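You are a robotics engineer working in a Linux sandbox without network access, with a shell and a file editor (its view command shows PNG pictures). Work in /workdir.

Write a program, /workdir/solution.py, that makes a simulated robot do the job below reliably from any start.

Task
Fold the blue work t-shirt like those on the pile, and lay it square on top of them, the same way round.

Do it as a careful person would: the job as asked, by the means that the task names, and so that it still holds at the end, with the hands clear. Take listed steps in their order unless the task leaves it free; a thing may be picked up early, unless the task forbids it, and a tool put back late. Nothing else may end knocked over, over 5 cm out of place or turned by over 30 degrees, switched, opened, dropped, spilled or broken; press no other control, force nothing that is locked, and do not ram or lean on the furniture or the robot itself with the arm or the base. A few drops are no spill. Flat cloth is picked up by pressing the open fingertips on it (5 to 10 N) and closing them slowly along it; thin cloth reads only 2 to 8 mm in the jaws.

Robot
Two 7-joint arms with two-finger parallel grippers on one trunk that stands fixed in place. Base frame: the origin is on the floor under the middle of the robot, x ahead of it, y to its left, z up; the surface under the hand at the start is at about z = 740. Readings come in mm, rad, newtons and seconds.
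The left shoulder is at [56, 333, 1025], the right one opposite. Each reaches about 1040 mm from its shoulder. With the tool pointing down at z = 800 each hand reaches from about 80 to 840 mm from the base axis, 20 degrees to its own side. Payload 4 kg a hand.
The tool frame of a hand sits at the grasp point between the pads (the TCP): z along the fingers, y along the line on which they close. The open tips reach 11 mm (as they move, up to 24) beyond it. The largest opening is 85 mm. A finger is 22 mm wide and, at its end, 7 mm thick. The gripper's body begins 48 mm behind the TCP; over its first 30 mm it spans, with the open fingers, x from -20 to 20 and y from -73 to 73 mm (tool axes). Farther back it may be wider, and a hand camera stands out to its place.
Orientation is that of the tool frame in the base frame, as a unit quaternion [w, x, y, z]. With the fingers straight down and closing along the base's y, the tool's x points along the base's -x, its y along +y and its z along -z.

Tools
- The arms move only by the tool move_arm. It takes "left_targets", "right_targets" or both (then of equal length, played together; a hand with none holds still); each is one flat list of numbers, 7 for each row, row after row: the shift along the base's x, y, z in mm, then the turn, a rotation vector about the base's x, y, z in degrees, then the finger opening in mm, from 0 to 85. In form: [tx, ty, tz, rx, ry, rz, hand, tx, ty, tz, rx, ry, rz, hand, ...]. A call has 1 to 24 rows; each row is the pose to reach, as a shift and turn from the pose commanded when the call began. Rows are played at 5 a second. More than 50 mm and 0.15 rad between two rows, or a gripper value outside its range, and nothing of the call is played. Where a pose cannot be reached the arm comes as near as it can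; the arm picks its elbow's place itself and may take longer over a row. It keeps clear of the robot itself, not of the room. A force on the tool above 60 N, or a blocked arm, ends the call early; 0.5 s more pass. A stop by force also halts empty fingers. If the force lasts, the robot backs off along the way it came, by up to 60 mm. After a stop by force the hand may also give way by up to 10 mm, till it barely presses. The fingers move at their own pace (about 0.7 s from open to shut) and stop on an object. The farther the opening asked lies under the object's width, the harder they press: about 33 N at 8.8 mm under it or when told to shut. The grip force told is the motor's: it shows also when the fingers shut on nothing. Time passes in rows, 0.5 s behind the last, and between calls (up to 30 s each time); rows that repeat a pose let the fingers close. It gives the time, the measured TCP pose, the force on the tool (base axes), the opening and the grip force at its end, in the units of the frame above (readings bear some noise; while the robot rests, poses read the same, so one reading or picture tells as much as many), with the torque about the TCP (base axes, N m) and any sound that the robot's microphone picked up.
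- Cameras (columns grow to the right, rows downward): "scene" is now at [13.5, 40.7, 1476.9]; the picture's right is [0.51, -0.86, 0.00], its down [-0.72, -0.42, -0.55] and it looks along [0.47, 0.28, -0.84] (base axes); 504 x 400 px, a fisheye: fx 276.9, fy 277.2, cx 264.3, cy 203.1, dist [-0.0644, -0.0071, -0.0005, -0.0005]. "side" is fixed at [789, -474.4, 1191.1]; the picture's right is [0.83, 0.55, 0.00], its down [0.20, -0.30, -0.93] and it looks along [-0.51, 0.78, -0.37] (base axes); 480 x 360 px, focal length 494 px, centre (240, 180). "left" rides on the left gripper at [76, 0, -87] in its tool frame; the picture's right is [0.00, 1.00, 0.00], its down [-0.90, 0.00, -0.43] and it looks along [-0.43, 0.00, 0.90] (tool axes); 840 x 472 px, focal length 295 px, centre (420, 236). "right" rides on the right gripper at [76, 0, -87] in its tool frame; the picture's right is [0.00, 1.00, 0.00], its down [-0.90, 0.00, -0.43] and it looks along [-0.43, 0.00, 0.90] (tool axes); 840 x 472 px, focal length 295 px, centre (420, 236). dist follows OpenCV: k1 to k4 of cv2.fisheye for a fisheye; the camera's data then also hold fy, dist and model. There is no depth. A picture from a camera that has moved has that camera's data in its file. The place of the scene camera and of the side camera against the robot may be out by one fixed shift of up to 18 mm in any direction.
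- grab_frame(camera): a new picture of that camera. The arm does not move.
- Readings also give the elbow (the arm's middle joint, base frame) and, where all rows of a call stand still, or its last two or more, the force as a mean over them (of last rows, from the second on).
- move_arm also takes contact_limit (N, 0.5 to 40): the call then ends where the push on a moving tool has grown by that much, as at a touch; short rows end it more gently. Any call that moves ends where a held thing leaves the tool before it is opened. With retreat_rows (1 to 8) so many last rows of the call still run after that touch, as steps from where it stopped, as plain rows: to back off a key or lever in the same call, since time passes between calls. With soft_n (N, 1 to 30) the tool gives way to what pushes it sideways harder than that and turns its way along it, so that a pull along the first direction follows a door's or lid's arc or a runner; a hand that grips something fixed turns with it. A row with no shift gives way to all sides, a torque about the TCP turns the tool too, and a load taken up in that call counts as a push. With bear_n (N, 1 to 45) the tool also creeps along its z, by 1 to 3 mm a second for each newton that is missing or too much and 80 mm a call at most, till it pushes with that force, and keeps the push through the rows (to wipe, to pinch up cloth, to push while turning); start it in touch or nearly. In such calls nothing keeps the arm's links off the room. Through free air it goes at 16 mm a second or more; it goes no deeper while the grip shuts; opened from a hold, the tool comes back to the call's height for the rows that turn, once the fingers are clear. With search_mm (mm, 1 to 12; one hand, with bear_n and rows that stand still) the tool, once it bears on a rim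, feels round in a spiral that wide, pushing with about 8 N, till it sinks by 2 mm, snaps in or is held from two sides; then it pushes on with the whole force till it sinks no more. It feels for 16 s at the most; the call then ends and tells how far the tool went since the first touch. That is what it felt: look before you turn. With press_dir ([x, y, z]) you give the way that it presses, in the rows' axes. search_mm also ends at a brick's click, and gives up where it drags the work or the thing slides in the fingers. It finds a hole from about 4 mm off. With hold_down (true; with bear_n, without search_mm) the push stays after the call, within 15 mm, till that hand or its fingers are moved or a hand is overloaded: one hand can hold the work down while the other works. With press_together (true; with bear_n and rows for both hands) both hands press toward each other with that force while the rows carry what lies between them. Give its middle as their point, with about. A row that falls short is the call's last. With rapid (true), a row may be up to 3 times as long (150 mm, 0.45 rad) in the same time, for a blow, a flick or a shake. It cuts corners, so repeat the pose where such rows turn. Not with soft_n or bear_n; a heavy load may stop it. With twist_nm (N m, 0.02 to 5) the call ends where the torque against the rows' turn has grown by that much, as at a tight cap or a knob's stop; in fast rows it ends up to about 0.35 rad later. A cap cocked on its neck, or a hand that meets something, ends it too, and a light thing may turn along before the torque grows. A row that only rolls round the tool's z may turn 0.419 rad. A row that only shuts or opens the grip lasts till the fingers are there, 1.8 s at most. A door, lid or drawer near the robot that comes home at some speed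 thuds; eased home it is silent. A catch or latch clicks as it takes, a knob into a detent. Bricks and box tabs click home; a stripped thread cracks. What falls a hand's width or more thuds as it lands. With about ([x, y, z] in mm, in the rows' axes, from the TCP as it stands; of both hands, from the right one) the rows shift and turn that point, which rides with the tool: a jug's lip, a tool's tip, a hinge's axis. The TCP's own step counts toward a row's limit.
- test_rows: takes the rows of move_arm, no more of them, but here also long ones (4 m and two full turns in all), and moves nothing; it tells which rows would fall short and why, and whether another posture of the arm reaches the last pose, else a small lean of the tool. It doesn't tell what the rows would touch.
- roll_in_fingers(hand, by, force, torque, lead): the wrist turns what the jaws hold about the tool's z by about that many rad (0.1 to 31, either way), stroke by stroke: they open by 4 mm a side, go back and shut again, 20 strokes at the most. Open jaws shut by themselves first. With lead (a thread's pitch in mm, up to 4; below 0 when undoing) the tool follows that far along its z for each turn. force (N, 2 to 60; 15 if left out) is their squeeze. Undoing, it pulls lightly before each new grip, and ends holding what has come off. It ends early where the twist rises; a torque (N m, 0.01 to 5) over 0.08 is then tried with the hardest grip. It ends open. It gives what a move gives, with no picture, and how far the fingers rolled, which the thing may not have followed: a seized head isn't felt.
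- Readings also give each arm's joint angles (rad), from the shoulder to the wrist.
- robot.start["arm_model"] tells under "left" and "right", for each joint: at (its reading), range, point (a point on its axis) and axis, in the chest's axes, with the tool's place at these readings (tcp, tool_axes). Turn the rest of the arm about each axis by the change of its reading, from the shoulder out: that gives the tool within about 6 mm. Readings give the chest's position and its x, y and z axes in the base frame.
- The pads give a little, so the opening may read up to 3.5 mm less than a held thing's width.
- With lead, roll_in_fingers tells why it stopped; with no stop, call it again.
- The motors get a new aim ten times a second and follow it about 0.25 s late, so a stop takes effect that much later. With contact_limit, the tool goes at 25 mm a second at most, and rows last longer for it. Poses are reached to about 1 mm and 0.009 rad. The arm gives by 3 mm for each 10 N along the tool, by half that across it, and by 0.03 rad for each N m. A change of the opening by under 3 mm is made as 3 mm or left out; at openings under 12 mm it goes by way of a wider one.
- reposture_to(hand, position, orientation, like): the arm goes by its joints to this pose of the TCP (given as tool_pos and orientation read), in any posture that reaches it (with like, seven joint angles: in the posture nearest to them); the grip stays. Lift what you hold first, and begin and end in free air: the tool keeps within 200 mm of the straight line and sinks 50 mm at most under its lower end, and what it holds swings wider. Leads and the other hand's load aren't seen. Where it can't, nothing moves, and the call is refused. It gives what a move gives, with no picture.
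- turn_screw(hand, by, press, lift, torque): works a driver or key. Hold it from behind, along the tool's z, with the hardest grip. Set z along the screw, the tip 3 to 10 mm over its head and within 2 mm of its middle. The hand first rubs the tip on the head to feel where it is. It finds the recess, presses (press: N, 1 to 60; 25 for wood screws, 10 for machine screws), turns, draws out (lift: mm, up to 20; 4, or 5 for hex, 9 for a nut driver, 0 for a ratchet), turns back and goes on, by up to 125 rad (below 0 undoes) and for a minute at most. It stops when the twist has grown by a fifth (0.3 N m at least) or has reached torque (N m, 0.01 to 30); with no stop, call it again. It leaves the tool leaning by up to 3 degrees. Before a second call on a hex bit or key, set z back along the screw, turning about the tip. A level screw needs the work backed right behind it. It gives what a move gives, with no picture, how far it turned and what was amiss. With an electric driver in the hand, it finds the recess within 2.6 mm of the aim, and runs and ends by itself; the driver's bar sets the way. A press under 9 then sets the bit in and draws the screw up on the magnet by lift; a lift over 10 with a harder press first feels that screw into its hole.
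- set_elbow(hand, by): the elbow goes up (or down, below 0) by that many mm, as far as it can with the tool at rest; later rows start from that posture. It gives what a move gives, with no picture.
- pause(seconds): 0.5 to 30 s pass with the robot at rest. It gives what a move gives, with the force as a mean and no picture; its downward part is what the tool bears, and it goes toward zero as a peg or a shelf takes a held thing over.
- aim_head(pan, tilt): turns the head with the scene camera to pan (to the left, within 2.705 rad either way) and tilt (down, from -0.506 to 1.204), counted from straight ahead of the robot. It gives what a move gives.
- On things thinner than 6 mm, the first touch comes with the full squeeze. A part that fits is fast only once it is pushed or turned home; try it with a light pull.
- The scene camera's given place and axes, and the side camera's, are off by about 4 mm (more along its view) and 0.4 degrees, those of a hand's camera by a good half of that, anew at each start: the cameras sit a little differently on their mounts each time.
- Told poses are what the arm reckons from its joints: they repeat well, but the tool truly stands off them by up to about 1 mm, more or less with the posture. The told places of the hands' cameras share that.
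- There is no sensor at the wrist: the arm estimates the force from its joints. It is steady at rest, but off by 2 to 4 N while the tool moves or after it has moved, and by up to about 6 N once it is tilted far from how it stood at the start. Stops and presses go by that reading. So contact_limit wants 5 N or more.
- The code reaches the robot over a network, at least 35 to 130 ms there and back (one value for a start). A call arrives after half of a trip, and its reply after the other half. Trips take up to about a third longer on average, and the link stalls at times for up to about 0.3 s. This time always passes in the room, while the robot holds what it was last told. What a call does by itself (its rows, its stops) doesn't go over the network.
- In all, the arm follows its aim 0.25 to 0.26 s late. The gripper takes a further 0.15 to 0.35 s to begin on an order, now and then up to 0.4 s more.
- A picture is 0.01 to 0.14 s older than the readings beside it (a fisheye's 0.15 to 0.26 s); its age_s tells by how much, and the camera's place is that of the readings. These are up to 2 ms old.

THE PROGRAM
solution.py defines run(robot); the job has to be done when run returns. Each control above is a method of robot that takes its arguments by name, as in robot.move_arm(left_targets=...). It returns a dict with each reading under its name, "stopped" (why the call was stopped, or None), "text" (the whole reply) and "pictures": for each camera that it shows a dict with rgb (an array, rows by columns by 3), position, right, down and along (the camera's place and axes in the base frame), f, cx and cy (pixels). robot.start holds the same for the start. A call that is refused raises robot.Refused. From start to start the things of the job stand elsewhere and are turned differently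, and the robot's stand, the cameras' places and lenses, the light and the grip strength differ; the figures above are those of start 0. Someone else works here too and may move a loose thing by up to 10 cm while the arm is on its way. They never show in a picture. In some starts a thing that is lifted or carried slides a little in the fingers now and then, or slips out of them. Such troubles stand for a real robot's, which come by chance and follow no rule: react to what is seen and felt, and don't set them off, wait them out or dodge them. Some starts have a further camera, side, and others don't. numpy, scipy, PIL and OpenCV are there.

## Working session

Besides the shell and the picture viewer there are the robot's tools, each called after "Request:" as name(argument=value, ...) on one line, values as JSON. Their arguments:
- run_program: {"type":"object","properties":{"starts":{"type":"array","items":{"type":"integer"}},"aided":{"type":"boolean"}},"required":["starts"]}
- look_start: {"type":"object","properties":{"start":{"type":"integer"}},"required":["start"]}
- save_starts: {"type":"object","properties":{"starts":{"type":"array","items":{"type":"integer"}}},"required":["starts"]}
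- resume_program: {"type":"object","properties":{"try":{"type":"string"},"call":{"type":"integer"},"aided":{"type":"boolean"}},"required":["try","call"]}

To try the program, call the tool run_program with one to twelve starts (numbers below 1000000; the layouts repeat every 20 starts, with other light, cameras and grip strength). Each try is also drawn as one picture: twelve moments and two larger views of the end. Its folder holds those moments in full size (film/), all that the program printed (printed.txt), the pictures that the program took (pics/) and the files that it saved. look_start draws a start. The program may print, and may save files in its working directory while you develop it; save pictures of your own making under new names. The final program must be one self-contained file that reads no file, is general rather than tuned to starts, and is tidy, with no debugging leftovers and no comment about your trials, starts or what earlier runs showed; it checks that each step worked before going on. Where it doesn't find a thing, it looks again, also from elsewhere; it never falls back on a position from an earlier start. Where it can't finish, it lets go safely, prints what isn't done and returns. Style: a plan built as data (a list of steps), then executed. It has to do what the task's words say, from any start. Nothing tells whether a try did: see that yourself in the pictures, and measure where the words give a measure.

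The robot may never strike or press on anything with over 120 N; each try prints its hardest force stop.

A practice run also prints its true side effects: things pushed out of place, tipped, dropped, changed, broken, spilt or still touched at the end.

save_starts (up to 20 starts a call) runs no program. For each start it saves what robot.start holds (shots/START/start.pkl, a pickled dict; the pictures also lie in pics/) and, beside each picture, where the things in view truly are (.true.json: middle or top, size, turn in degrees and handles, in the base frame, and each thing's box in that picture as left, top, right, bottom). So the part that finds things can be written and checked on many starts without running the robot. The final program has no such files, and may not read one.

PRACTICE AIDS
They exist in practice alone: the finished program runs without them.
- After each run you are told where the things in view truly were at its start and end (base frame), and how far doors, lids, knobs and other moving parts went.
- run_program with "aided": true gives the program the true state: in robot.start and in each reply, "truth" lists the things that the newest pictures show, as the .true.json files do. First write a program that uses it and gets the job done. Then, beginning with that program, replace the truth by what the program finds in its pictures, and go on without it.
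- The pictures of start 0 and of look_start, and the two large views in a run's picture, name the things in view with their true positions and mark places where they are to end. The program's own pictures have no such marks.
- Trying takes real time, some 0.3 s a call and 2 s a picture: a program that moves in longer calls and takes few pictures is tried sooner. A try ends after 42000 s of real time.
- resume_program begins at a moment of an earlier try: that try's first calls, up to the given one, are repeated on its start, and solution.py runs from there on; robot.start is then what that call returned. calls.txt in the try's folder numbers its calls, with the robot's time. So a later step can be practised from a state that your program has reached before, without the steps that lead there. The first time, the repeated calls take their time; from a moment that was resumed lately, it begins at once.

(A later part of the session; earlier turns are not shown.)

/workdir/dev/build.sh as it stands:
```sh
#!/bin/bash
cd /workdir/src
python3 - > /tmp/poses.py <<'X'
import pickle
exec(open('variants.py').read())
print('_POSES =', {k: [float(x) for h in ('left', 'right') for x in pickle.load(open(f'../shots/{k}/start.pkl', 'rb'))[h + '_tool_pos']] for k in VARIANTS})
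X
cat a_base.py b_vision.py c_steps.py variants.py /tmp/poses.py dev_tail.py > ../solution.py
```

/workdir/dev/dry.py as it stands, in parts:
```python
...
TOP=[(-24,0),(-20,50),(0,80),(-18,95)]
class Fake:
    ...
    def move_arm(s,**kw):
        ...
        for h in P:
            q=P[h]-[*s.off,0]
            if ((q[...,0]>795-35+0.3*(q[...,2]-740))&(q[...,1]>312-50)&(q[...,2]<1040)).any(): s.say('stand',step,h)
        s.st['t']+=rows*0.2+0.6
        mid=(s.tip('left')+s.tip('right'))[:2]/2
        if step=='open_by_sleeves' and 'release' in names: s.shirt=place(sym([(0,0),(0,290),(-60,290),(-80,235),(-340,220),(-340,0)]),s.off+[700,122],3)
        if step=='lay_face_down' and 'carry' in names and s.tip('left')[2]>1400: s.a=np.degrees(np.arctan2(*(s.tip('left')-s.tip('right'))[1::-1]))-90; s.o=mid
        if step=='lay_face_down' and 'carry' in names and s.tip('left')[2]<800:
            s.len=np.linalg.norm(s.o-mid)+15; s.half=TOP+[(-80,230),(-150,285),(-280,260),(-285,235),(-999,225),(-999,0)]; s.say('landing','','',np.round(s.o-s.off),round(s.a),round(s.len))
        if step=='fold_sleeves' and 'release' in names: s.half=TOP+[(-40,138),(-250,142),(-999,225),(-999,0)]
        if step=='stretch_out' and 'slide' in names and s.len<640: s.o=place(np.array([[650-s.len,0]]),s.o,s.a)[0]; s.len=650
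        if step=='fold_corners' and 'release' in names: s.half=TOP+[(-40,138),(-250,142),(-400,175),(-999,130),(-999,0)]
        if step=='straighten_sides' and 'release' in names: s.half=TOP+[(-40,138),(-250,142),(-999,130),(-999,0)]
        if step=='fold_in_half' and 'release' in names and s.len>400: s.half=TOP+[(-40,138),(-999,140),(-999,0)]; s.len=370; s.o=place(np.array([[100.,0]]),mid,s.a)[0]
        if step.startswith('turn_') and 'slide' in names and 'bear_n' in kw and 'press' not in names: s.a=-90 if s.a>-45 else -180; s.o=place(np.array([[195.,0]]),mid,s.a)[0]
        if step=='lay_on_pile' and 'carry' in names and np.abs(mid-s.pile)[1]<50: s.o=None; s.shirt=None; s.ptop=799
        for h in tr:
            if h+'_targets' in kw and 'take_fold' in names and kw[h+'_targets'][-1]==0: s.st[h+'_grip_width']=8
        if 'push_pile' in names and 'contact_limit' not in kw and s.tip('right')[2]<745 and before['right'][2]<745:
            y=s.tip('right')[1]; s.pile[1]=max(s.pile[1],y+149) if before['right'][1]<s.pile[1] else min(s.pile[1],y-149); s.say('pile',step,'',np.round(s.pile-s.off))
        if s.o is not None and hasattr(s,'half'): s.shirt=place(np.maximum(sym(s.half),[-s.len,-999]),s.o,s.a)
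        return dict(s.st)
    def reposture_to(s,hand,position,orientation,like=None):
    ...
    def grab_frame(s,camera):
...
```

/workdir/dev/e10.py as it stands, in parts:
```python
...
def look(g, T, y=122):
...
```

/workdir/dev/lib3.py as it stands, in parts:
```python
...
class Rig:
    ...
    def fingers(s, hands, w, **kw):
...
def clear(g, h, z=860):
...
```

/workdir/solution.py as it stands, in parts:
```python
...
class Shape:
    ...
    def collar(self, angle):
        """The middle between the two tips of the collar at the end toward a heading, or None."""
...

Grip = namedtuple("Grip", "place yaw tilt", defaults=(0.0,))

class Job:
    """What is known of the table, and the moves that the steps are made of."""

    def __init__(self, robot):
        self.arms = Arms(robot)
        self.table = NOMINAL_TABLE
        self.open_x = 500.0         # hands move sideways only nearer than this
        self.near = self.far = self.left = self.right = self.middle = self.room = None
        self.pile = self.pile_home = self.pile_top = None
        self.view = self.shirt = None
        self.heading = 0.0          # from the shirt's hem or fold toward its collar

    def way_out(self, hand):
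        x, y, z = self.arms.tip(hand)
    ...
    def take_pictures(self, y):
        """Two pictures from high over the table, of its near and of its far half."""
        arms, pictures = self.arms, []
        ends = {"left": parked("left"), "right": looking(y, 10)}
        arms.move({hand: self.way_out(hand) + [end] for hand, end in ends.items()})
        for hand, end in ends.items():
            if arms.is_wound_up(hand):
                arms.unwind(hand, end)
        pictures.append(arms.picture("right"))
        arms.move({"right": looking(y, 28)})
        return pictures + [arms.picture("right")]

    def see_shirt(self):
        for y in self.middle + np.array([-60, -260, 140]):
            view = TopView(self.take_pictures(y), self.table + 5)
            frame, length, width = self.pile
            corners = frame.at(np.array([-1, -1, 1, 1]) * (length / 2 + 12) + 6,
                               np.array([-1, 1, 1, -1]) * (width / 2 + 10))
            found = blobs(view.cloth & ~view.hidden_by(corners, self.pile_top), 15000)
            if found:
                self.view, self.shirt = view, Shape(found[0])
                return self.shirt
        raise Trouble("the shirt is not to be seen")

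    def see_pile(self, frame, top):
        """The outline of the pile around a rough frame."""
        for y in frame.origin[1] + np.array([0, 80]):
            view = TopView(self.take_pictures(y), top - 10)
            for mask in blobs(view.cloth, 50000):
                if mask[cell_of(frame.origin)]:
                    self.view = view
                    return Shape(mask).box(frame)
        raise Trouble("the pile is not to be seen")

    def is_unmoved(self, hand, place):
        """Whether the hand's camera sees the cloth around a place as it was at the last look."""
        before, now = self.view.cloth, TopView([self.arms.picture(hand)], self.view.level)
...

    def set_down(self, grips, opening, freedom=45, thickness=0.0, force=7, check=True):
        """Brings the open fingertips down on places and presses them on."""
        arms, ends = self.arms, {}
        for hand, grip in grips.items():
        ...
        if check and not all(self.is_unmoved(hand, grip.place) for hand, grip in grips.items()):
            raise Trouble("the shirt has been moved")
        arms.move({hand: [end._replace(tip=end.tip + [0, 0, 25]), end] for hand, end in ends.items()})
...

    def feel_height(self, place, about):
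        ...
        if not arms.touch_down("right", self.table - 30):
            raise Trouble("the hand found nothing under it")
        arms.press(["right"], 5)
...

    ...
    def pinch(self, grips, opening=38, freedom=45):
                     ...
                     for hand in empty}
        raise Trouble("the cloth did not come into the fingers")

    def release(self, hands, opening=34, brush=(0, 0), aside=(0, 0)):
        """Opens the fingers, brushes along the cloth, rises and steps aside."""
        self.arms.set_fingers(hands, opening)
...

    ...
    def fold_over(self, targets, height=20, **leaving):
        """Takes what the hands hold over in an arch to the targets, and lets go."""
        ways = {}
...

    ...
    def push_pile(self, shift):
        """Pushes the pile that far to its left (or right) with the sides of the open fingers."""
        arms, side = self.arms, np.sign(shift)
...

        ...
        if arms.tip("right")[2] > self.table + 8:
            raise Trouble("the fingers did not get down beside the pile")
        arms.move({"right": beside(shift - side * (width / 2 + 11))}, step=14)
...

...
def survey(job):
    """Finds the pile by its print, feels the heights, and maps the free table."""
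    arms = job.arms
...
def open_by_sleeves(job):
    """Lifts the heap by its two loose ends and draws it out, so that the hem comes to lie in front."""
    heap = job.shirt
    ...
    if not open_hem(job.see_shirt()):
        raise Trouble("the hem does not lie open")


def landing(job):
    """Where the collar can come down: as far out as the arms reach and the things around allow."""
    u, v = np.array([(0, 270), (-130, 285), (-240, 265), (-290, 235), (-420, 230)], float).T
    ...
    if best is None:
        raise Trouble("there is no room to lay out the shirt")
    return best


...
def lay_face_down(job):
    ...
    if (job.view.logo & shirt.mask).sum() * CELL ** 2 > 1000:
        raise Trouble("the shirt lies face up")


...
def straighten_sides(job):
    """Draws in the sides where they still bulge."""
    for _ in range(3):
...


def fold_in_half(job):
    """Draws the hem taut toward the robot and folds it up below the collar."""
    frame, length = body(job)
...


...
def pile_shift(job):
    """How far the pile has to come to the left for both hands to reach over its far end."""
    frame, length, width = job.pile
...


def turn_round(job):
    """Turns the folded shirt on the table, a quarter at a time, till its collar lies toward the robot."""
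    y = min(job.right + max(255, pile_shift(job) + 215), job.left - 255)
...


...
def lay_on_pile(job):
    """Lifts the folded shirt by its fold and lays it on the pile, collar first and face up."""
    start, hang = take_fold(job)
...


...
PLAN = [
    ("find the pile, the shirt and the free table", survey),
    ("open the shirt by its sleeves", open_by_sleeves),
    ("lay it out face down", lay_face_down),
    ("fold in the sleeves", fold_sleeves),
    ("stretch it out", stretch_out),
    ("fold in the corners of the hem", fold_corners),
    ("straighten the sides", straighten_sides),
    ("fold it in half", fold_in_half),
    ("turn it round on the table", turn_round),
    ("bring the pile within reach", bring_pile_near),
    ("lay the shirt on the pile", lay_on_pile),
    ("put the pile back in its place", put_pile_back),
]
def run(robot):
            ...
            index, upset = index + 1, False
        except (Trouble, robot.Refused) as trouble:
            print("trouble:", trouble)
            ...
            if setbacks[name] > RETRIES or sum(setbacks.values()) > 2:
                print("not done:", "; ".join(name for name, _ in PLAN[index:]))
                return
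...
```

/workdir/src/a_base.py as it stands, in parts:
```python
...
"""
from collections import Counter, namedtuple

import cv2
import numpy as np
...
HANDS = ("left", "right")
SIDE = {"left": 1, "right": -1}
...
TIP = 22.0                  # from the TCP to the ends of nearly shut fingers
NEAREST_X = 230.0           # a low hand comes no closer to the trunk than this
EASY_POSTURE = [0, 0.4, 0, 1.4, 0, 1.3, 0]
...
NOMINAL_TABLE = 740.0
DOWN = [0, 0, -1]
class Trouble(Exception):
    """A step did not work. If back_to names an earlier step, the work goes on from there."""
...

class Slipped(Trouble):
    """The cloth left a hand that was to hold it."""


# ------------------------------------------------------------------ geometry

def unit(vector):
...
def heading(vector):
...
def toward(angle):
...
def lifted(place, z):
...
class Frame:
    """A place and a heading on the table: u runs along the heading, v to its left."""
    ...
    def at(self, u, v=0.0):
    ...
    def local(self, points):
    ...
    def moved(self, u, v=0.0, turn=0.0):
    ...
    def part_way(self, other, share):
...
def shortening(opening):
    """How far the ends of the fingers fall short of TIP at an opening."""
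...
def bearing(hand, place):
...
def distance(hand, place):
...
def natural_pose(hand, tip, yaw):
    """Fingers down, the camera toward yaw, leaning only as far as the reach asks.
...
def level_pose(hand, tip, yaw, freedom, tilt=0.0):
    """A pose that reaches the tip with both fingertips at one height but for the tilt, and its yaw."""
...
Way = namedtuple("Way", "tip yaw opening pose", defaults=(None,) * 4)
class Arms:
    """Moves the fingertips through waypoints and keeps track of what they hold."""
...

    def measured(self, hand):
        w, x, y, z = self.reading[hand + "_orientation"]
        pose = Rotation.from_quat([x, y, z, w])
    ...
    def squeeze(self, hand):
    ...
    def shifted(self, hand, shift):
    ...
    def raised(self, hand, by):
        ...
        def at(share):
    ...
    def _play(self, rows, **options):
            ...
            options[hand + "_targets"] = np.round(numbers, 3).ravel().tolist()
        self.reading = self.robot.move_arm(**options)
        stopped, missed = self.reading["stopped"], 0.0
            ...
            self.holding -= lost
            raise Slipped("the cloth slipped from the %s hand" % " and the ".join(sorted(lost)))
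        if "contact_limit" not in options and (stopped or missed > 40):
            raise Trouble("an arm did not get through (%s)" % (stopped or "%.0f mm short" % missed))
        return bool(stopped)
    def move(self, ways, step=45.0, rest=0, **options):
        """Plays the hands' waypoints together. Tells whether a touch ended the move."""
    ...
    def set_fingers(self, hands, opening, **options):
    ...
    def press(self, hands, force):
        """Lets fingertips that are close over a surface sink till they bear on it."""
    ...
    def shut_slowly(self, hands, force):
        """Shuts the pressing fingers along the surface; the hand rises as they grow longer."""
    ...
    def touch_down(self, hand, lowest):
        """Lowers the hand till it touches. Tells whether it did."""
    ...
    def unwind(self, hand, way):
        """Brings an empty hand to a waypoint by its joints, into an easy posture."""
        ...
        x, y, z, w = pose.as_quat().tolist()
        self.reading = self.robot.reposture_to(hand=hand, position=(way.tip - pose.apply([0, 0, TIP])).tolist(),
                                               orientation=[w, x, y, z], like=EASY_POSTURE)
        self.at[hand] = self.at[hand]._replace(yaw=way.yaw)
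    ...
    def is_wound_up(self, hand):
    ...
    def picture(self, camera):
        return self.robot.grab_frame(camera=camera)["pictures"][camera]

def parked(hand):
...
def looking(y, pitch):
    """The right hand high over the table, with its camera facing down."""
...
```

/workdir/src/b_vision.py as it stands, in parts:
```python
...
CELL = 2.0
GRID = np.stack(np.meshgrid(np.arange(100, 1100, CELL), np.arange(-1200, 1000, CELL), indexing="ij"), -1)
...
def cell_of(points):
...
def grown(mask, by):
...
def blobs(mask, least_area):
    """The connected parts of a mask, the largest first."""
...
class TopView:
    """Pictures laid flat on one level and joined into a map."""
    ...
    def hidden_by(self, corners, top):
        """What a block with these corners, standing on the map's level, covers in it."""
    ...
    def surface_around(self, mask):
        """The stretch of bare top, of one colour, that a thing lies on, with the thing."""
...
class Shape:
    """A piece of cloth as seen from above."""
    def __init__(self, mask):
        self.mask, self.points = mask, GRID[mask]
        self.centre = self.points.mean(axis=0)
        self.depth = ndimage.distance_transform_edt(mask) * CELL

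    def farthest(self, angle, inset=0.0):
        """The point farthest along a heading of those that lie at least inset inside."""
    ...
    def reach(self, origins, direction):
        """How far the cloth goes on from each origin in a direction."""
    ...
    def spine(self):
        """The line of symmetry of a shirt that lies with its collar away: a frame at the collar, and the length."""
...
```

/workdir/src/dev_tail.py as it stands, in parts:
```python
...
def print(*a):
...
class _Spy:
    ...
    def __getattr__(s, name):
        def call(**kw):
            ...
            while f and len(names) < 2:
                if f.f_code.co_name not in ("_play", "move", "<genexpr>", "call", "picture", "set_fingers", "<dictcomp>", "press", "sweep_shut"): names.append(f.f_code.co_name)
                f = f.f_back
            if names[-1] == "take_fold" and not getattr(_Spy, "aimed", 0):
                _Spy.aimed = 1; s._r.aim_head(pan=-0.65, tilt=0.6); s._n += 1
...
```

View /workdir/v/m.png

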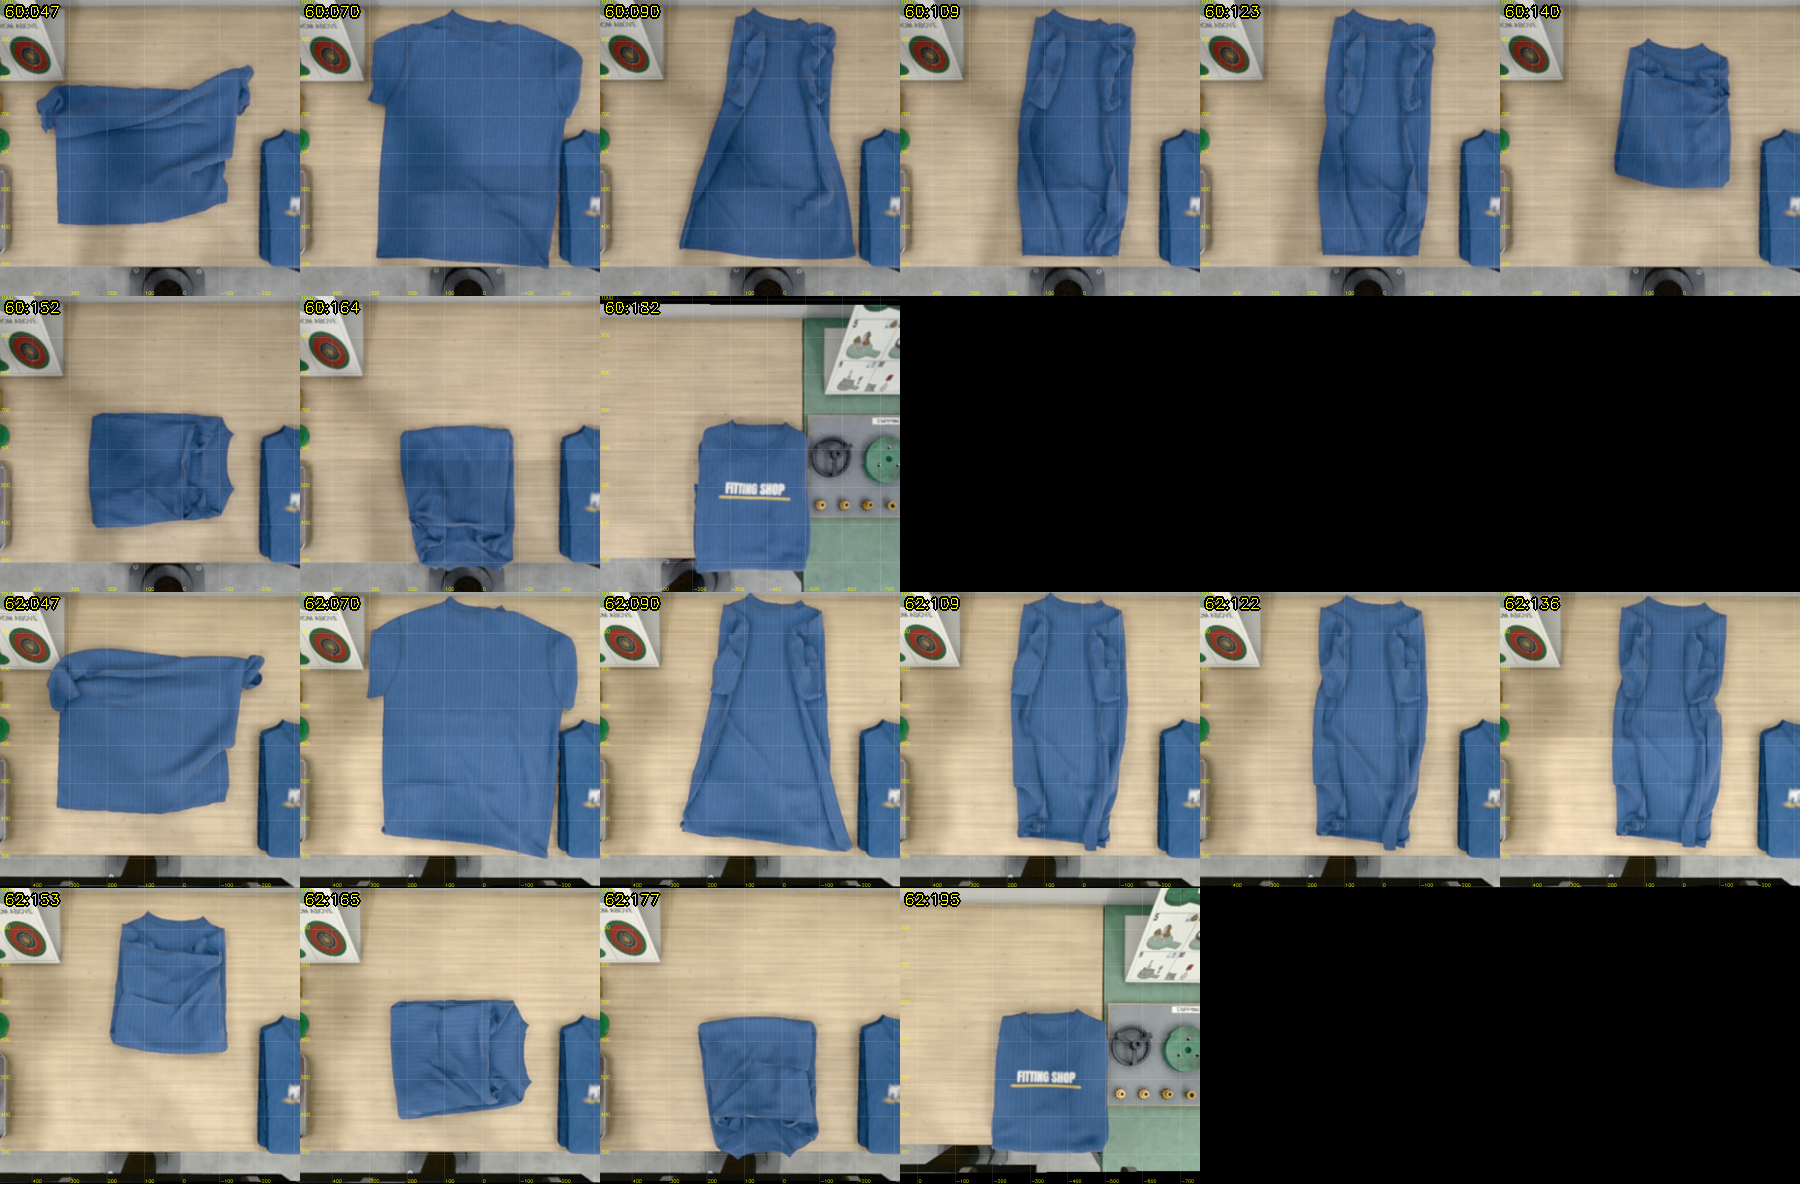

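```bash
cd /workdir && cat > src/c_steps.py <<'EOF'


# ------------------------------------------------------------------ handwork

Grip = namedtuple("Grip", "place yaw tilt", defaults=(0.0,))


class Job:
    """What is known of the table, and the moves that the steps are made of."""

    def __init__(self, robot):
        self.arms = Arms(robot)
        self.table = NOMINAL_TABLE
        self.open_x = 500.0         # hands move sideways only nearer than this
        self.near = self.far = self.left = self.right = self.middle = self.room = None
        self.pile = self.pile_top = self.stack = None
        self.pushed = 0.0           # how far the pile has been pushed to its left
        self.view = self.shirt = None
        self.heading = 0.0          # from the shirt's hem or fold toward its collar

    def way_out(self, hand):
        x, y, z = self.arms.tip(hand)
        ways = [Way(np.array([x, y, max(z, self.table + 120)]))]
        return ways + [Way(np.array([self.open_x, y, max(z, self.table + 220)]))] * int(x > self.open_x)

    def way_in(self, hand, place, yaw, opening):
        ways = self.way_out(hand)
        if np.linalg.norm(self.arms.tip(hand)[:2] - place) < 200:
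            ways = ways[:1]
        elif place[0] > self.open_x:
            ways.append(Way(np.array([self.open_x, place[1], self.table + 220]), yaw, opening))
        return ways + [Way(lifted(place, self.table + 120), yaw, opening)]

    def take_pictures(self, y):
        """Two pictures from high over the table, of its near and of its far half."""
        arms, ends = self.arms, {"left": parked("left"), "right": looking(y, 10)}
        arms.move({hand: self.way_out(hand) + [end] for hand, end in ends.items()})
        for hand, end in ends.items():
            if arms.is_wound_up(hand):
                arms.unwind(hand, end)
        near_half = arms.picture("right")
        arms.move({"right": looking(y, 28)})
        return [near_half, arms.picture("right")]

    def see_shirt(self):
        frame, length, width = self.pile
        corners = frame.at(np.array([-1, -1, 1, 1]) * (length / 2 + 12) + 6, np.array([-1, 1, 1, -1]) * (width / 2 + 10))
        for y in self.middle + self.pushed / 2 + np.array([-60, -260, 140]):
            view = TopView(self.take_pictures(y), self.table + 5)
            found = blobs(view.cloth & ~view.hidden_by(corners, self.pile_top), 15000)
            if found:
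                self.view, self.shirt = view, Shape(found[0])
                return self.shirt
        raise Trouble("the shirt is not to be seen")

    def see_pile(self, frame, top):
        """The outline of the pile around a rough frame."""
        for y in frame.origin[1] + np.array([0, 80]):
            view = TopView(self.take_pictures(y), top - 10)
            for mask in blobs(view.cloth, 50000):
                box = Shape(mask).box(frame)
                if 300 < box.length < 460 and 220 < box.width < 360:
                    self.view = view
                    return box
        raise Trouble("the pile's outline is not to be seen")

    def is_unmoved(self, hand, place):
        """Whether the hand's camera sees the cloth around a place as it was at the last look."""
        before, now = self.view.cloth, TopView([self.arms.picture(hand)], self.view.level)
        around = (np.linalg.norm(GRID - place, axis=-1) < 55) & now.seen & ~(grown(before, 14) & grown(~before, 14))
        return (before != now.cloth)[around].sum() <= 0.3 * around.sum()

    def set_down(self, grips, opening, freedom=45, thickness=0.0, force=7, check=True):
        """Brings the open fingertips down on places and presses them on."""
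        arms, ends = self.arms, {}
        for hand, grip in grips.items():
            tip = lifted(grip.place, self.table + thickness + 7 - shortening(opening))
            pose, yaw = (level_pose(hand, tip, grip.yaw, freedom, grip.tilt) if freedom
                         else (natural_pose(hand, tip, grip.yaw), grip.yaw))
            sag = np.abs(pose.as_matrix()[2, :2]) @ [11, opening / 2 + 3]
            ends[hand] = Way(tip + [0, 0, sag], yaw, opening, pose)
        arms.move({hand: self.way_in(hand, end.tip[:2], end.yaw, opening) for hand, end in ends.items()})
        if check and not all(self.is_unmoved(hand, grip.place) for hand, grip in grips.items()):
            raise Trouble("the shirt has been moved")
        arms.move({hand: [end._replace(tip=end.tip + [0, 0, 25]), end] for hand, end in ends.items()})
        arms.press(grips, force)

    def feel_height(self, place, about):
        arms = self.arms
        arms.move({"right": self.way_in("right", place, 0, 36) + [Way(lifted(place, about + 22))]})
        if not arms.touch_down("right", self.table - 30):
            raise Trouble("the hand found nothing under it")
        arms.press(["right"], 5)
        return arms.tip("right")[2]

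    def take(self, grip_for, hands, opening, least=1.2, **setting):
        """Presses the open fingertips on the cloth and closes them along it; a hand that gets too little tries wider."""
        arms = self.arms
        for attempt in range(3):
            wide = opening + 12 * attempt
            self.set_down({hand: grip_for(hand, wide) for hand in hands}, wide, check=attempt == 0, **setting)
            arms.shut_slowly(hands, 7)
            empty = [hand for hand in hands if arms.width(hand) < max(least, 2.0 * (arms.squeeze(hand) < 12))]
            arms.holding |= set(hands) - set(empty)
            if not empty:
                return
            arms.set_fingers(empty, opening)
            hands = empty
        raise Trouble("the cloth did not come into the fingers")

    def pinch(self, grips, opening=38):
        """Pinches the cloth up at given places, and farther inside if that fails."""
        def grip_for(hand, wide):
            place, yaw, _ = grips[hand]
            return Grip(place + 0.75 * (wide - opening) * unit(self.shirt.centre - place), yaw)
        self.take(grip_for, list(grips), opening)

    def take_edge(self, edge, outward, half, tilt, least):
        """Takes all layers at an edge that runs across a frame, with one finger of each hand just beyond it."""
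        def grip_for(hand, wide):
            inside = edge.at(-outward * 80, SIDE[hand] * half)
            beyond = self.shirt.reach(inside + np.outer([-10, 0, 10], edge.v), outward * edge.u).max() + 8
            if outward < 0:
                beyond = min(beyond, (inside[0] - self.near - 6) / edge.u[0])
            return Grip(inside + outward * (beyond - wide / 2) * edge.u, edge.angle - 90, -outward * tilt)
        self.take(grip_for, HANDS, 52, least, freedom=9, thickness=3, force=8)

    def release(self, hands, opening=34, brush=(0, 0), aside=(0, 0)):
        """Opens the fingers, brushes along the cloth, rises and steps aside."""
        self.arms.set_fingers(hands, opening)
        self.arms.move({hand: [Way(self.arms.tip(hand) + lifted(shift, z)) for shift, z in
                               ((brush, 0), (brush, 85), (aside, 120))] for hand in hands})

    def carry(self, path, half, yaw=None, skew=0.0, **options):
        """Moves both hands side by side along (frame, z, slope) entries.

        With skew the left hand holds that much more cloth than the mean, and the right one that much less.
        It is made up for in the direction of the slope, which is 0 ahead and 90 upward.
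        """
        def way(side, frame, z, slope=90):
            ahead, up = side * skew * toward(slope)
            return Way(lifted(frame.at(ahead, side * half), z + up), None if yaw is None else frame.angle + yaw)
        self.arms.move({hand: [way(SIDE[hand], *entry) for entry in path] for hand in HANDS}, **options)

    def fold_over(self, targets, height=20, **leaving):
        """Takes what the hands hold over in an arch to the targets, and lets go."""
        ways = {}
        for hand, target in targets.items():
            start, end = self.arms.tip(hand), lifted(target, self.table + height)
            rise = np.array([0, 0, 8 + 0.38 * np.linalg.norm(end - start)])
            ways[hand] = [Way(start + share * (end - start) + up * rise)
                          for share, up in ((0.1, 0.32), (0.5, 1), (0.88, 0.36), (1, 0))]
        self.arms.move(ways, step=32)
        self.release(targets, **leaving)

    def slide(self, grips, frames, opening):
        """Presses the fingertips on the cloth and slides it from the first frame through the others."""
        arms, start = self.arms, frames[0]
        self.set_down(grips, opening, freedom=0, thickness=5, force=5)
        frames = [one.part_way(other, share) for one, other in zip(frames, frames[1:])
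                  for share in np.linspace(0, 1, 2 + int(abs(other.angle - one.angle) / 16))[1:]]
        arms.move({hand: [Way(lifted(frame.at(*start.local(grip.place)), arms.tip(hand)[2]),
                              grip.yaw + frame.angle - start.angle) for frame in frames]
                   for hand, grip in grips.items()}, step=28, bear_n=5, press_dir=DOWN)
        arms.move({hand: arms.raised(hand, 90) for hand in grips})

    def push_pile(self, shift):
        """Pushes the pile that far to its left (or right) with the sides of the open fingers."""
        arms, side = self.arms, np.sign(shift)
        frame, _, width = self.stack or self.pile

        def beside(v):
            tip = lifted(frame.at(0, v), self.table - 2)
            return Way(tip, frame.angle - 90, 85, level_pose("right", tip, frame.angle - 90, 0)[0])
        start = -side * (width / 2 + 20)
        overhang = -side * beside(start).pose.apply([0, 0, 1])[:2] @ frame.v
        entry = beside(start - side * 50 * max(overhang, 0))
        arms.move({"right": self.way_in("right", entry.tip[:2], entry.yaw, 85)
                   + [entry._replace(tip=lifted(entry.tip, self.pile_top + 20))]})
        arms.touch_down("right", self.table - 2)
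        if arms.tip("right")[2] > self.table + 8:
            raise Trouble("the fingers did not get down beside the pile")
        arms.move({"right": beside(shift - side * (self.pile.width / 2 + 11))}, step=14)
        back = lifted(-side * 10 * frame.v, 0)
        arms.move({"right": [arms.shifted("right", back), Way(arms.tip("right") + back + [0, 0, 110])]})
        seen = self.see_pile(frame.moved(0, shift), self.pile_top)
        self.pushed += frame.local(seen.frame.origin)[1]
        return seen

    def let_go(self):
        """Lays down what is still held, on the free table if it hangs high, and takes the hands away."""
        arms, held = self.arms, sorted(self.arms.holding)
        free = [hand for hand in HANDS if hand not in held]
        arms.holding.clear()
        with suppress(Trouble):
            if free and held:
                arms.set_fingers(free, 40)
                arms.move({hand: self.way_out(hand) + [parked(hand)] for hand in free})
            if any(arms.tip(hand)[2] > self.table + 280 for hand in held):
                y = self.middle + self.pushed / 2
                places = {hand: (self.near + 250, y + SIDE[hand] * 130 * (len(held) - 1)) for hand in held}
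                arms.move({hand: Way(lifted(place, arms.tip(hand)[2])) for hand, place in places.items()})
            if held:
                arms.move({hand: arms.raised(hand, min(self.pile_top + 15 - arms.tip(hand)[2], 0)) for hand in held})
        with suppress(Trouble):
            arms.set_fingers(HANDS, 40)
            arms.move({hand: self.way_out(hand) for hand in HANDS})


# --------------------------------------------------------------------- steps

LENGTH = 678.0              # of the shirt pulled straight, from its hem to the tips of its collar
HANG = 630.0                # from the grips at the hem to the shoulders
LAY = 610.0                 # how far the hands come back as they lay the shirt out
BITE = 30.0                 # what the grip at the hem and the bend of the fold take of the length
# The hands' ways as they open the heap: from the table's near edge, from its middle, and over it.
OPENING = {"left": [(100, 268, 438), (20, 340, 590), (330, 270, 300), (390, 208, 138), (390, 208, 28)],
           "right": [(100, -152, 438), (20, -230, 550), (350, -260, 250), (440, -265, 150), (455, -265, 80)]}
# What the laid-out shirt covers, from the middle of its collar.
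OUTLINE = np.array([(0, 200), (-60, 255), (-140, 265), (-240, 265), (-290, 235), (-420, 230),
                    (0, -200), (-110, -282), (-220, -282), (-290, -238), (-420, -238)], float)
LEAD = 0


def survey(job):
    """Finds the pile by its print, feels the heights, and maps the free table."""
    arms = job.arms
    ahead = (arms.measured("left", arms.robot.start)[0][1] + arms.measured("right", arms.robot.start)[0][1]) / 2
    arms.unwind("left", parked("left"))
    arms.unwind("right", looking(ahead, 10))
    for y in ahead + np.array([0, -400, 400]):
        view = TopView(job.take_pictures(y), job.table + 30)
        logos = blobs(grown(view.logo, 10), 4000)
        if logos:
            break
    else:
        raise Trouble("the pile is not to be seen")
    rough = Frame(GRID[logos[0]].mean(axis=0), 0)
    job.pile_top = job.feel_height(rough.origin, job.table + 80)
    frame, length, width = job.pile = job.see_pile(rough, job.pile_top)
    job.right = frame.at(np.array([-length / 2, length / 2]), width / 2 + 8)[:, 1].max()
    job.middle = job.right + 330
    heap = job.see_shirt()
    top, rows = Shape(job.view.surface_around(heap.mask)), np.arange(-60, 61, 10.0)
    job.room = top.depth
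    job.near, job.far = (heap.centre[0] + way * np.median(top.reach(Frame(heap.centre, 0).at(0, rows), [way, 0]))
                         for way in (-1, 1))
    job.left = job.middle + np.median(top.reach(Frame((job.near, job.middle), 0).at(np.arange(50, 250, 10.0)), [0, 1]))
    job.middle, job.open_x = (job.left + job.right) / 2, job.near + 400
    bare = Shape(top.mask & ~heap.mask & (GRID[..., 0] < job.open_x))
    job.table = job.feel_height(bare.points[np.argmax(bare.depth[bare.mask])], job.table + 10)
    job.see_shirt()


def is_spread(shirt):
    """Whether the shirt lies drawn out, with the two corners of its hem toward the robot."""
    across = np.subtract(*shirt.corners(0))
    return shirt.area > 110000 and 300 < np.linalg.norm(across) < 540 and abs(heading(across) - 90) < 35


def open_by_sleeves(job):
    """Lifts the heap by its two loose ends and draws it out, so that the hem comes to lie in front."""
    heap = job.shirt
    if is_spread(heap):
        return
    angle = heading(np.subtract(*heap.corners(0))) - 90
    job.pinch({"left": Grip(heap.farthest(angle + 150, 17), 0), "right": Grip(heap.farthest(angle - 125, 11), 0)}, 40)
    origin = np.array([job.near, job.middle, job.table])
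    job.arms.move({hand: [job.arms.raised(hand, 180)] + [Way(origin + point) for point in path[:2]]
                   for hand, path in OPENING.items()}, rest=2)
    job.arms.move({hand: [Way(origin + point) for point in path[2:]] for hand, path in OPENING.items()})
    job.release(HANDS, 40)
    if not is_spread(job.see_shirt()):
        raise Trouble("the hem does not lie open")


def hem_travel(job):
    """How far the hem has to go up for the fold to leave the length of those on the pile."""
    return 2 * (LENGTH - BITE - job.pile.length - 6)


def landing(job):
    """Where the collar can come down: as far out as the arms reach and the things around allow."""
    best, best_worth = None, -np.inf
    for x in np.arange(min(job.near + 45 + LAY, job.far - 30), job.near + 400, -10):
        for y in job.middle + np.arange(-160, 61, 5):
            frame = Frame((x, y), heading((LAY, min(y - job.right - 255, 0))))
            gap = job.room[cell_of(frame.at(*OUTLINE.T))].min()
            reached = (all(distance(hand, frame.at(0, SIDE[hand] * 200)) < 965 for hand in HANDS)
                       and distance("left", frame.at(NEAREST_X + hem_travel(job) - x, 95)) < 1005)
            worth = x + 2 * min(gap, 35) - 0.01 * abs(y - job.middle) - 300 * (gap == 0)
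            if reached and worth > best_worth:
                best, best_worth = frame, worth
    if best is None:
        raise Trouble("there is no room to lay out the shirt")
    return best


def is_flat(shirt):
    """Whether the body has its full width and both sleeves are out."""
    frame, _ = shirt.spine()
    sleeves, body = frame.at(np.arange(-250, -90, 10.0)), frame.at(np.arange(-500, -290, 10.0))
    return all(shirt.reach(sleeves, side * frame.v).max() > 245 and np.median(shirt.reach(body, side * frame.v)) > 200
               for side in (1, -1))


def lay_face_down(job):
    """Lifts the shirt by its hem and lays it toward the robot, collar first; once more if it is not flat then."""
    for _ in range(2):
        if not is_spread(job.shirt):
            raise Trouble("the hem does not lie open", back_to=open_by_sleeves)
        left, right = job.shirt.corners(0, 24)
        job.pinch({"left": Grip(left, -50), "right": Grip(right, 50)}, 40)
        half = np.clip(np.linalg.norm(left - right) / 2, 190, 200)
        start, land = Frame((left + right) / 2, heading(left - right) - 90), landing(job)
        job.carry([(start.part_way(land, share), job.table + z) for share, z in ((0.28, 240), (0.7, 575), (1, HANG + 45))],
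                  half, rest=5)
        end = max(-LAY, (NEAREST_X - land.at(0, -half)[0]) / land.u[0])
        job.carry([(land.moved(u), job.table + z) for u, z in
                   ((-5 - LEAD, HANG + 12), (end + 100, end + LAY + 120), (end, end + LAY + 15))], half, step=38)
        job.release(HANDS)
        shirt = job.see_shirt()
        if is_flat(shirt) or land.at(end)[0] < job.near + 20:
            break
    if (job.view.logo & shirt.mask).sum() * CELL ** 2 > 1000:
        raise Trouble("the shirt lies face up")
    if shirt.area < 220000:
        raise Trouble("the shirt does not lie flat")


def fold_in(job, about, spread, half, room=45, forward=0.0):
    """Folds in what stands out beyond half from the middle line, near a place along it. Tells whether anything did."""
    frame, _ = job.shirt.spine()
    places = GRID[(job.shirt.depth > 22) & (job.room > room)]
    u, v = frame.local(places).T
    grips, targets = {}, {}
    for hand, side in SIDE.items():
        best = np.argmax(side * v - (u - about) ** 2 / spread)
        excess = side * v[best] + 22 - half
        if excess > 14:
            grips[hand] = Grip(places[best], -20 * side)
            targets[hand] = frame.at(u[best] + forward, v[best] - side * np.interp(excess, [0, 106, 206], [5, 143, 343]))
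    if grips:
        job.pinch(grips)
        for hand, target in targets.items():
            job.fold_over({hand: target}, aside=SIDE[hand] * 140 * frame.v)
        job.see_shirt()
    return bool(grips)


def check_width(job, most, what):
    frame, length = job.shirt.spine()
    if any(job.shirt.reach(frame.at(np.arange(-min(length - 30, what[1]), -what[0], 10.0)), side * frame.v).max() > most
           for side in (1, -1)):
        raise Trouble("a side still stands out")


def fold_sleeves(job):
    fold_in(job, -150, 150, job.pile.width / 2 - 4, room=60)
    check_width(job, job.pile.width / 2 + 70, (60, 200))


def slide_up(job):
    """Slides the shirt away by its shoulders if its hem hangs over the table's edge."""
    frame, length = job.shirt.spine()
    by = job.near + 20 + LENGTH - frame.origin[0]
    if frame.at(-length)[0] > job.near + 16 or by < 25:
        return
    place = frame.at(by - 120)
    hand = min(HANDS, key=lambda hand: distance(hand, place))
    job.slide({hand: Grip(frame.at(-120), bearing(hand, place))}, [frame, frame.moved(by)], 85)
    if job.see_shirt().spine()[1] < LENGTH - 70:
        raise Trouble("the hem has not come up on the table")


def fold_lower_sides(job):
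    fold_in(job, 60 - job.shirt.spine()[1], 60, job.pile.width / 2 - 26, forward=8)
    check_width(job, job.pile.width / 2 + 50, (560, LENGTH))


def straighten_sides(job):
    """Draws in the sides where they still bulge."""
    for _ in range(3):
        if not fold_in(job, -330, 4000, job.pile.width / 2 - 4):
            return
    check_width(job, job.pile.width / 2 + 40, (60, LENGTH))


def fold_in_half(job):
    """Draws the hem taut toward the robot and folds it up below the collar."""
    arms, (frame, length) = job.arms, job.shirt.spine()
    job.heading = frame.angle
    if length > job.pile.length + 60:
        left, right = (np.median(job.shirt.reach(frame.at(np.arange(30, 80, 10.0) - length), side * frame.v))
                       for side in (1, -1))
        middle, half = (left - right) / 2, max((left + right) / 2 - 24, 85)
        job.take_edge(frame.moved(-length, middle), -1, half, tilt=5, least=2.4)
        held = np.mean([frame.local(arms.tip(hand))[0] for hand in HANDS])
        taut = max(held - 100, (NEAREST_X - frame.at(0, middle + np.array([-half, half]))[:, 0].min()) / frame.u[0])
        job.carry([(frame.moved(taut, middle), job.table + 14)], half, step=28)
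        end = taut + hem_travel(job) - max(np.clip(LENGTH - length, 0, 35) - (held - taut), 0)
        while distance("left", frame.at(end, half)) > 1005:
            end -= 5
        job.fold_over({hand: frame.at(end, side * half) for hand, side in SIDE.items()}, height=30,
                      brush=22 * frame.u, aside=22 * frame.u)
        job.see_shirt()
    if abs(pack(job).length - job.pile.length) > 60:
        raise Trouble("the folded shirt has not the length of those on the pile")


def pack(job):
    return job.shirt.box(Frame(job.shirt.centre, job.heading))


def pile_shift(job, reach=1005):
    """How far the pile has to come to the left for both hands to reach over its far end."""
    frame, length, _ = job.pile
    return next(shift for shift in np.arange(0, 700, 10.0)
                if distance("left", frame.at(length / 2 + 25, shift + 105)) < reach)


def turn_round(job):
    """Turns the folded shirt on the table, a quarter at a time, till its collar lies toward the robot."""
    last_y = min(job.right + max(255, pile_shift(job) + 215), job.left - 165)
    y = min(last_y, job.left - 255)
    quarters = [([Frame((job.near + 250, y), -90)], (-115, 90), (95, -90)),
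                ([Frame((job.near + 185, at), -180) for at in sorted({y, last_y})], (-115, -90), (95, 90))]
    for goals, left, right in quarters:
        if job.heading > goals[0].angle + 20:
            frame = pack(job).frame
            job.slide({"left": Grip(frame.at(*left), 45), "right": Grip(frame.at(*right), 45)}, [frame] + goals, 40)
            job.heading = goals[0].angle
            job.see_shirt()
            if abs(pack(job).length - job.pile.length) > 60:
                raise Trouble("the shirt has not turned as it should")


def bring_pile_near(job):
    """Looks at the pile again, and pushes it toward the shirt if the left hand cannot reach over it."""
    job.pile = job.see_pile(job.pile.frame, job.pile_top)
    gap = job.pile.frame.local(job.shirt.points)[:, 1].min() - job.pile.width / 2
    shift = min(pile_shift(job), gap - 35)
    if shift > 0:
        job.pile = job.push_pile(shift + 10)
        job.see_shirt()
    if pile_shift(job, 1035) > 0:
        raise Trouble("the pile is out of reach")


def lay_on_pile(job):
    """Lifts the folded shirt by its fold and lays it on the pile, collar first and face up."""
    arms, (frame, length, width) = job.arms, pack(job)
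    fold, half = frame.moved(-length / 2, turn=180), min(width / 2 - 35, 100)
    job.take_edge(fold, 1, half, tilt=11, least=5)
    left, right = (fold.local(arms.tip(hand))[0] for hand in HANDS)
    start, skew = fold.moved((left + right) / 2), np.clip((left - right) / 2, -12, 12)
    hang = np.clip(length, job.pile.length - 20, job.pile.length + 30) - 14
    end = job.pile.frame.moved(7 - hang / 2)
    over, top = end.moved(hang + 15), job.pile_top
    job.carry([(start.moved(-10), job.table + 90, 20), (start.moved(-60), job.table + 260, 60),
               (start.moved(-60), top + hang + 34), (over.moved(-10), top + hang + 34), (over, top + hang + 24)],
              half + 2, -90, skew, step=40, rest=3)
    job.carry([(over.moved(-3), top + hang), (end.moved(60), top + 72, 150), (end, top + 15, 180)],
              half + 2, -90, skew, step=35)
    job.release(HANDS, 40)
    job.pile_top += 20


def check_pile(job):
    """Makes sure that the shirt lies face up on the pile, with its edges on the pile's."""
    frame, length, width = job.pile
    job.stack = job.see_pile(frame, job.pile_top)
    ends = np.array([[-1, 1, 0, 0], [0, 0, -1, 1]]) / 2
    edges = frame.local(job.stack.frame.at(*(ends * [[job.stack.length], [job.stack.width]])))
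    off = np.abs(edges.T * np.abs(2 * ends) - ends * [[length], [width]]).max()
    if off > 25:
        job.faults.append("an edge of the shirt lies %.0f mm off the pile's" % off)
    if (job.view.logo & (np.linalg.norm(GRID - frame.origin, axis=-1) < 130)).sum() * CELL ** 2 < 1000:
        job.faults.append("the shirt's print does not show on top")


def put_pile_back(job):
    for _ in range(3):
        if abs(job.pushed) < 25:
            return
        job.stack = job.push_pile(-job.pushed)
    raise Trouble("the pile does not go back to its place")


PLAN = [
    ("find the pile, the shirt and the free table", survey),
    ("open the shirt by its sleeves", open_by_sleeves),
    ("lay it out face down", lay_face_down),
    ("fold in the sleeves", fold_sleeves),
    ("bring the hem on to the table", slide_up),
    ("fold in the lower sides", fold_lower_sides),
    ("straighten the sides", straighten_sides),
    ("fold it in half", fold_in_half),
    ("turn it round on the table", turn_round),
    ("bring the pile within reach", bring_pile_near),
    ("lay the shirt on the pile", lay_on_pile),
    ("check how it lies", check_pile),
    ("put the pile back in its place", put_pile_back),
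]
RETRIES, MOST_SETBACKS = 2, 5


def run(robot):
    job, setbacks, index, upset = Job(robot), Counter(), 0, False
    steps = [step for _, step in PLAN]
    while index < len(PLAN):
        name, step = PLAN[index]
        print("step:", name)
        try:
            if upset and 0 < index <= steps.index(lay_on_pile):
                job.see_shirt()
            step(job)
            index, upset = index + 1, False
        except Trouble as trouble:
            print("trouble:", trouble)
            setbacks[name] += 1
            job.let_go()
            if setbacks[name] > RETRIES or sum(setbacks.values()) > MOST_SETBACKS:
                break
            index, upset = steps.index(trouble.back_to or step), True
    left_over = job.faults + [name for name, _ in PLAN[index:]]
    print("not done: " + "; ".join(left_over) if left_over else "done")
EOF
python3 - <<'EOF'
import re
p='/workdir/src/c_steps.py'; s=open(p).read()
s=s.replace("        self.heading = 0.0          # from the shirt's hem or fold toward its collar\n","        self.heading = 0.0          # from the shirt's hem or fold toward its collar\n        self.faults = []\n")
s=s.replace("""    ahead = (arms.measured("left", arms.robot.start)[0][1] + arms.measured("right", arms.robot.start)[0][1]) / 2
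""","""    ahead = np.mean([arms.robot.start[hand + "_tool_pos"][1] for hand in HANDS])
""")
s=s.replace('''def check_width(job, most, what):
    frame, length = job.shirt.spine()
    if any(job.shirt.reach(frame.at(np.arange(-min(length - 30, what[1]), -what[0], 10.0)), side * frame.v).max() > most
           for side in (1, -1)):
        raise Trouble("a side still stands out")
''','''def check_sides(job, first, last, excess):
    """Makes sure that the sides stand out by no more than excess between two shares of the length from the collar."""
    frame, length = job.shirt.spine()
    along = frame.at(-length * np.linspace(first, last, 30))
    if max(job.shirt.reach(along, side * frame.v).max() for side in (1, -1)) > job.pile.width / 2 + excess:
        raise Trouble("a side still stands out")
''')
s=s.replace("check_width(job, job.pile.width / 2 + 70, (60, 200))","check_sides(job, 0.1, 0.3, 70)")
s=s.replace("check_width(job, job.pile.width / 2 + 50, (560, LENGTH))","check_sides(job, 0.85, 0.95, 50)")
s=s.replace("check_width(job, job.pile.width / 2 + 40, (60, LENGTH))","check_sides(job, 0.1, 0.95, 40)")
open(p,'w').write(s)
p='/workdir/src/a_base.py'; s=open(p).read()
s=s.replace("from collections import Counter, namedtuple\n","from collections import Counter, namedtuple\nfrom contextlib import suppress\n")
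s=s.replace('''    def measured(self, hand):
''','''    def _call(self, control, **arguments):
        try:
            return getattr(self.robot, control)(**arguments)
        except self.robot.Refused as refusal:
            raise Trouble("the robot refused %s (%s)" % (control, refusal)) from refusal

    def measured(self, hand):
''')
s=s.replace("self.reading = self.robot.move_arm(**options)",'self.reading = self._call("move_arm", **options)')
s=s.replace('''        self.reading = self.robot.reposture_to(hand=hand, position=(way.tip - pose.apply([0, 0, TIP])).tolist(),
                                               orientation=[w, x, y, z], like=EASY_POSTURE)''','''        self.reading = self._call("reposture_to", hand=hand, position=(way.tip - pose.apply([0, 0, TIP])).tolist(),
                                  orientation=[w, x, y, z], like=EASY_POSTURE)''')
s=s.replace('return self.robot.grab_frame(camera=camera)["pictures"][camera]','return self._call("grab_frame", camera=camera)["pictures"][camera]')
s=s.replace('''class Slipped(Trouble):
    """The cloth left a hand that was to hold it."""


''','').replace("raise Slipped(","raise Trouble(")
open(p,'w').write(s)
p='/workdir/src/b_vision.py'; s=open(p).read()
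s=s.replace("        self.centre = self.points.mean(axis=0)\n","        self.centre, self.area = self.points.mean(axis=0), len(self.points) * CELL ** 2\n")
open(p,'w').write(s)
p='/workdir/src/dev_tail.py'; s=open(p).read()
s=s.replace('"press", "sweep_shut")','"press", "shut_slowly", "_call", "take")').replace('names[-1] == "take_fold"','names[-1] == "lay_on_pile"')
open(p,'w').write(s)
p='/workdir/dev/dry.py'; s=open(p).read()
s=s.replace("step=='stretch_out' and 'slide' in names and s.len<640: s.o=place(np.array([[650-s.len,0]]),s.o,s.a)[0]; s.len=650","step=='slide_up' and 'slide' in names and s.o[0]<980+s.off[0]: s.o=place(np.array([[985+s.off[0]-s.o[0],0]]),s.o,s.a)[0]; s.len=670")
s=s.replace("s.len=np.linalg.norm(s.o-mid)+15;","s.len=min(np.linalg.norm(s.o-mid)+24,s.o[0]-300-s.off[0]);")
s=s.replace("'fold_corners'","'fold_lower_sides'").replace("'take_fold' in names","'take_edge' in names").replace("if step=='fold_sleeves' and 'release' in names: s.half=TOP+[(-40,138),(-250,142),(-999,225),(-999,0)]","if step=='fold_sleeves' and 'release' in names: s.half=TOP+[(-40,138),(-250,142),(-600,225),(-999,225),(-999,0)]")
s=s.replace("(-400,175),(-999,130)","(-400,175),(-600,120),(-999,120)")
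open(p,'w').write(s)
EOF
echo 'VARIANTS = {}' > src/variants.py; bash dev/build.sh && time python3 dev/dry.py 0 4 19 15
```

```text
layout 0
    landing   [956.  15.] -3 634
    close fold_in_half  132
    close lay_on_pile  124
    close check_pile  128
   t 235
done
layout 4
    landing   [955.  14.] -3 634
    close fold_in_half  122
    close lay_on_pile  124
   t 238
done
layout 19
    landing   [926.  15.] -3 610
    pile bring_pile_near  [ 481. -164.]
    close lay_on_pile  128
    pile put_pile_back  [ 481. -351.]
   t 301
done
layout 15
    lean open_by_sleeves left 33
    landing   [766.  95.] 0 466
   t 165
trouble: the shirt does not lie flat
trouble: the shirt does not lie flat
trouble: the shirt does not lie flat
not done: lay it out face down; fold in the sleeves; bring the hem on to the table; fold in the lower sides; straighten the sides; fold it in half; turn it round on the table; bring the pile within reach; lay the shirt on the pile; check how it lies; put the pile back in its place
real	0m34.629s
user	0m33.684s
sys	0m2.094s
```

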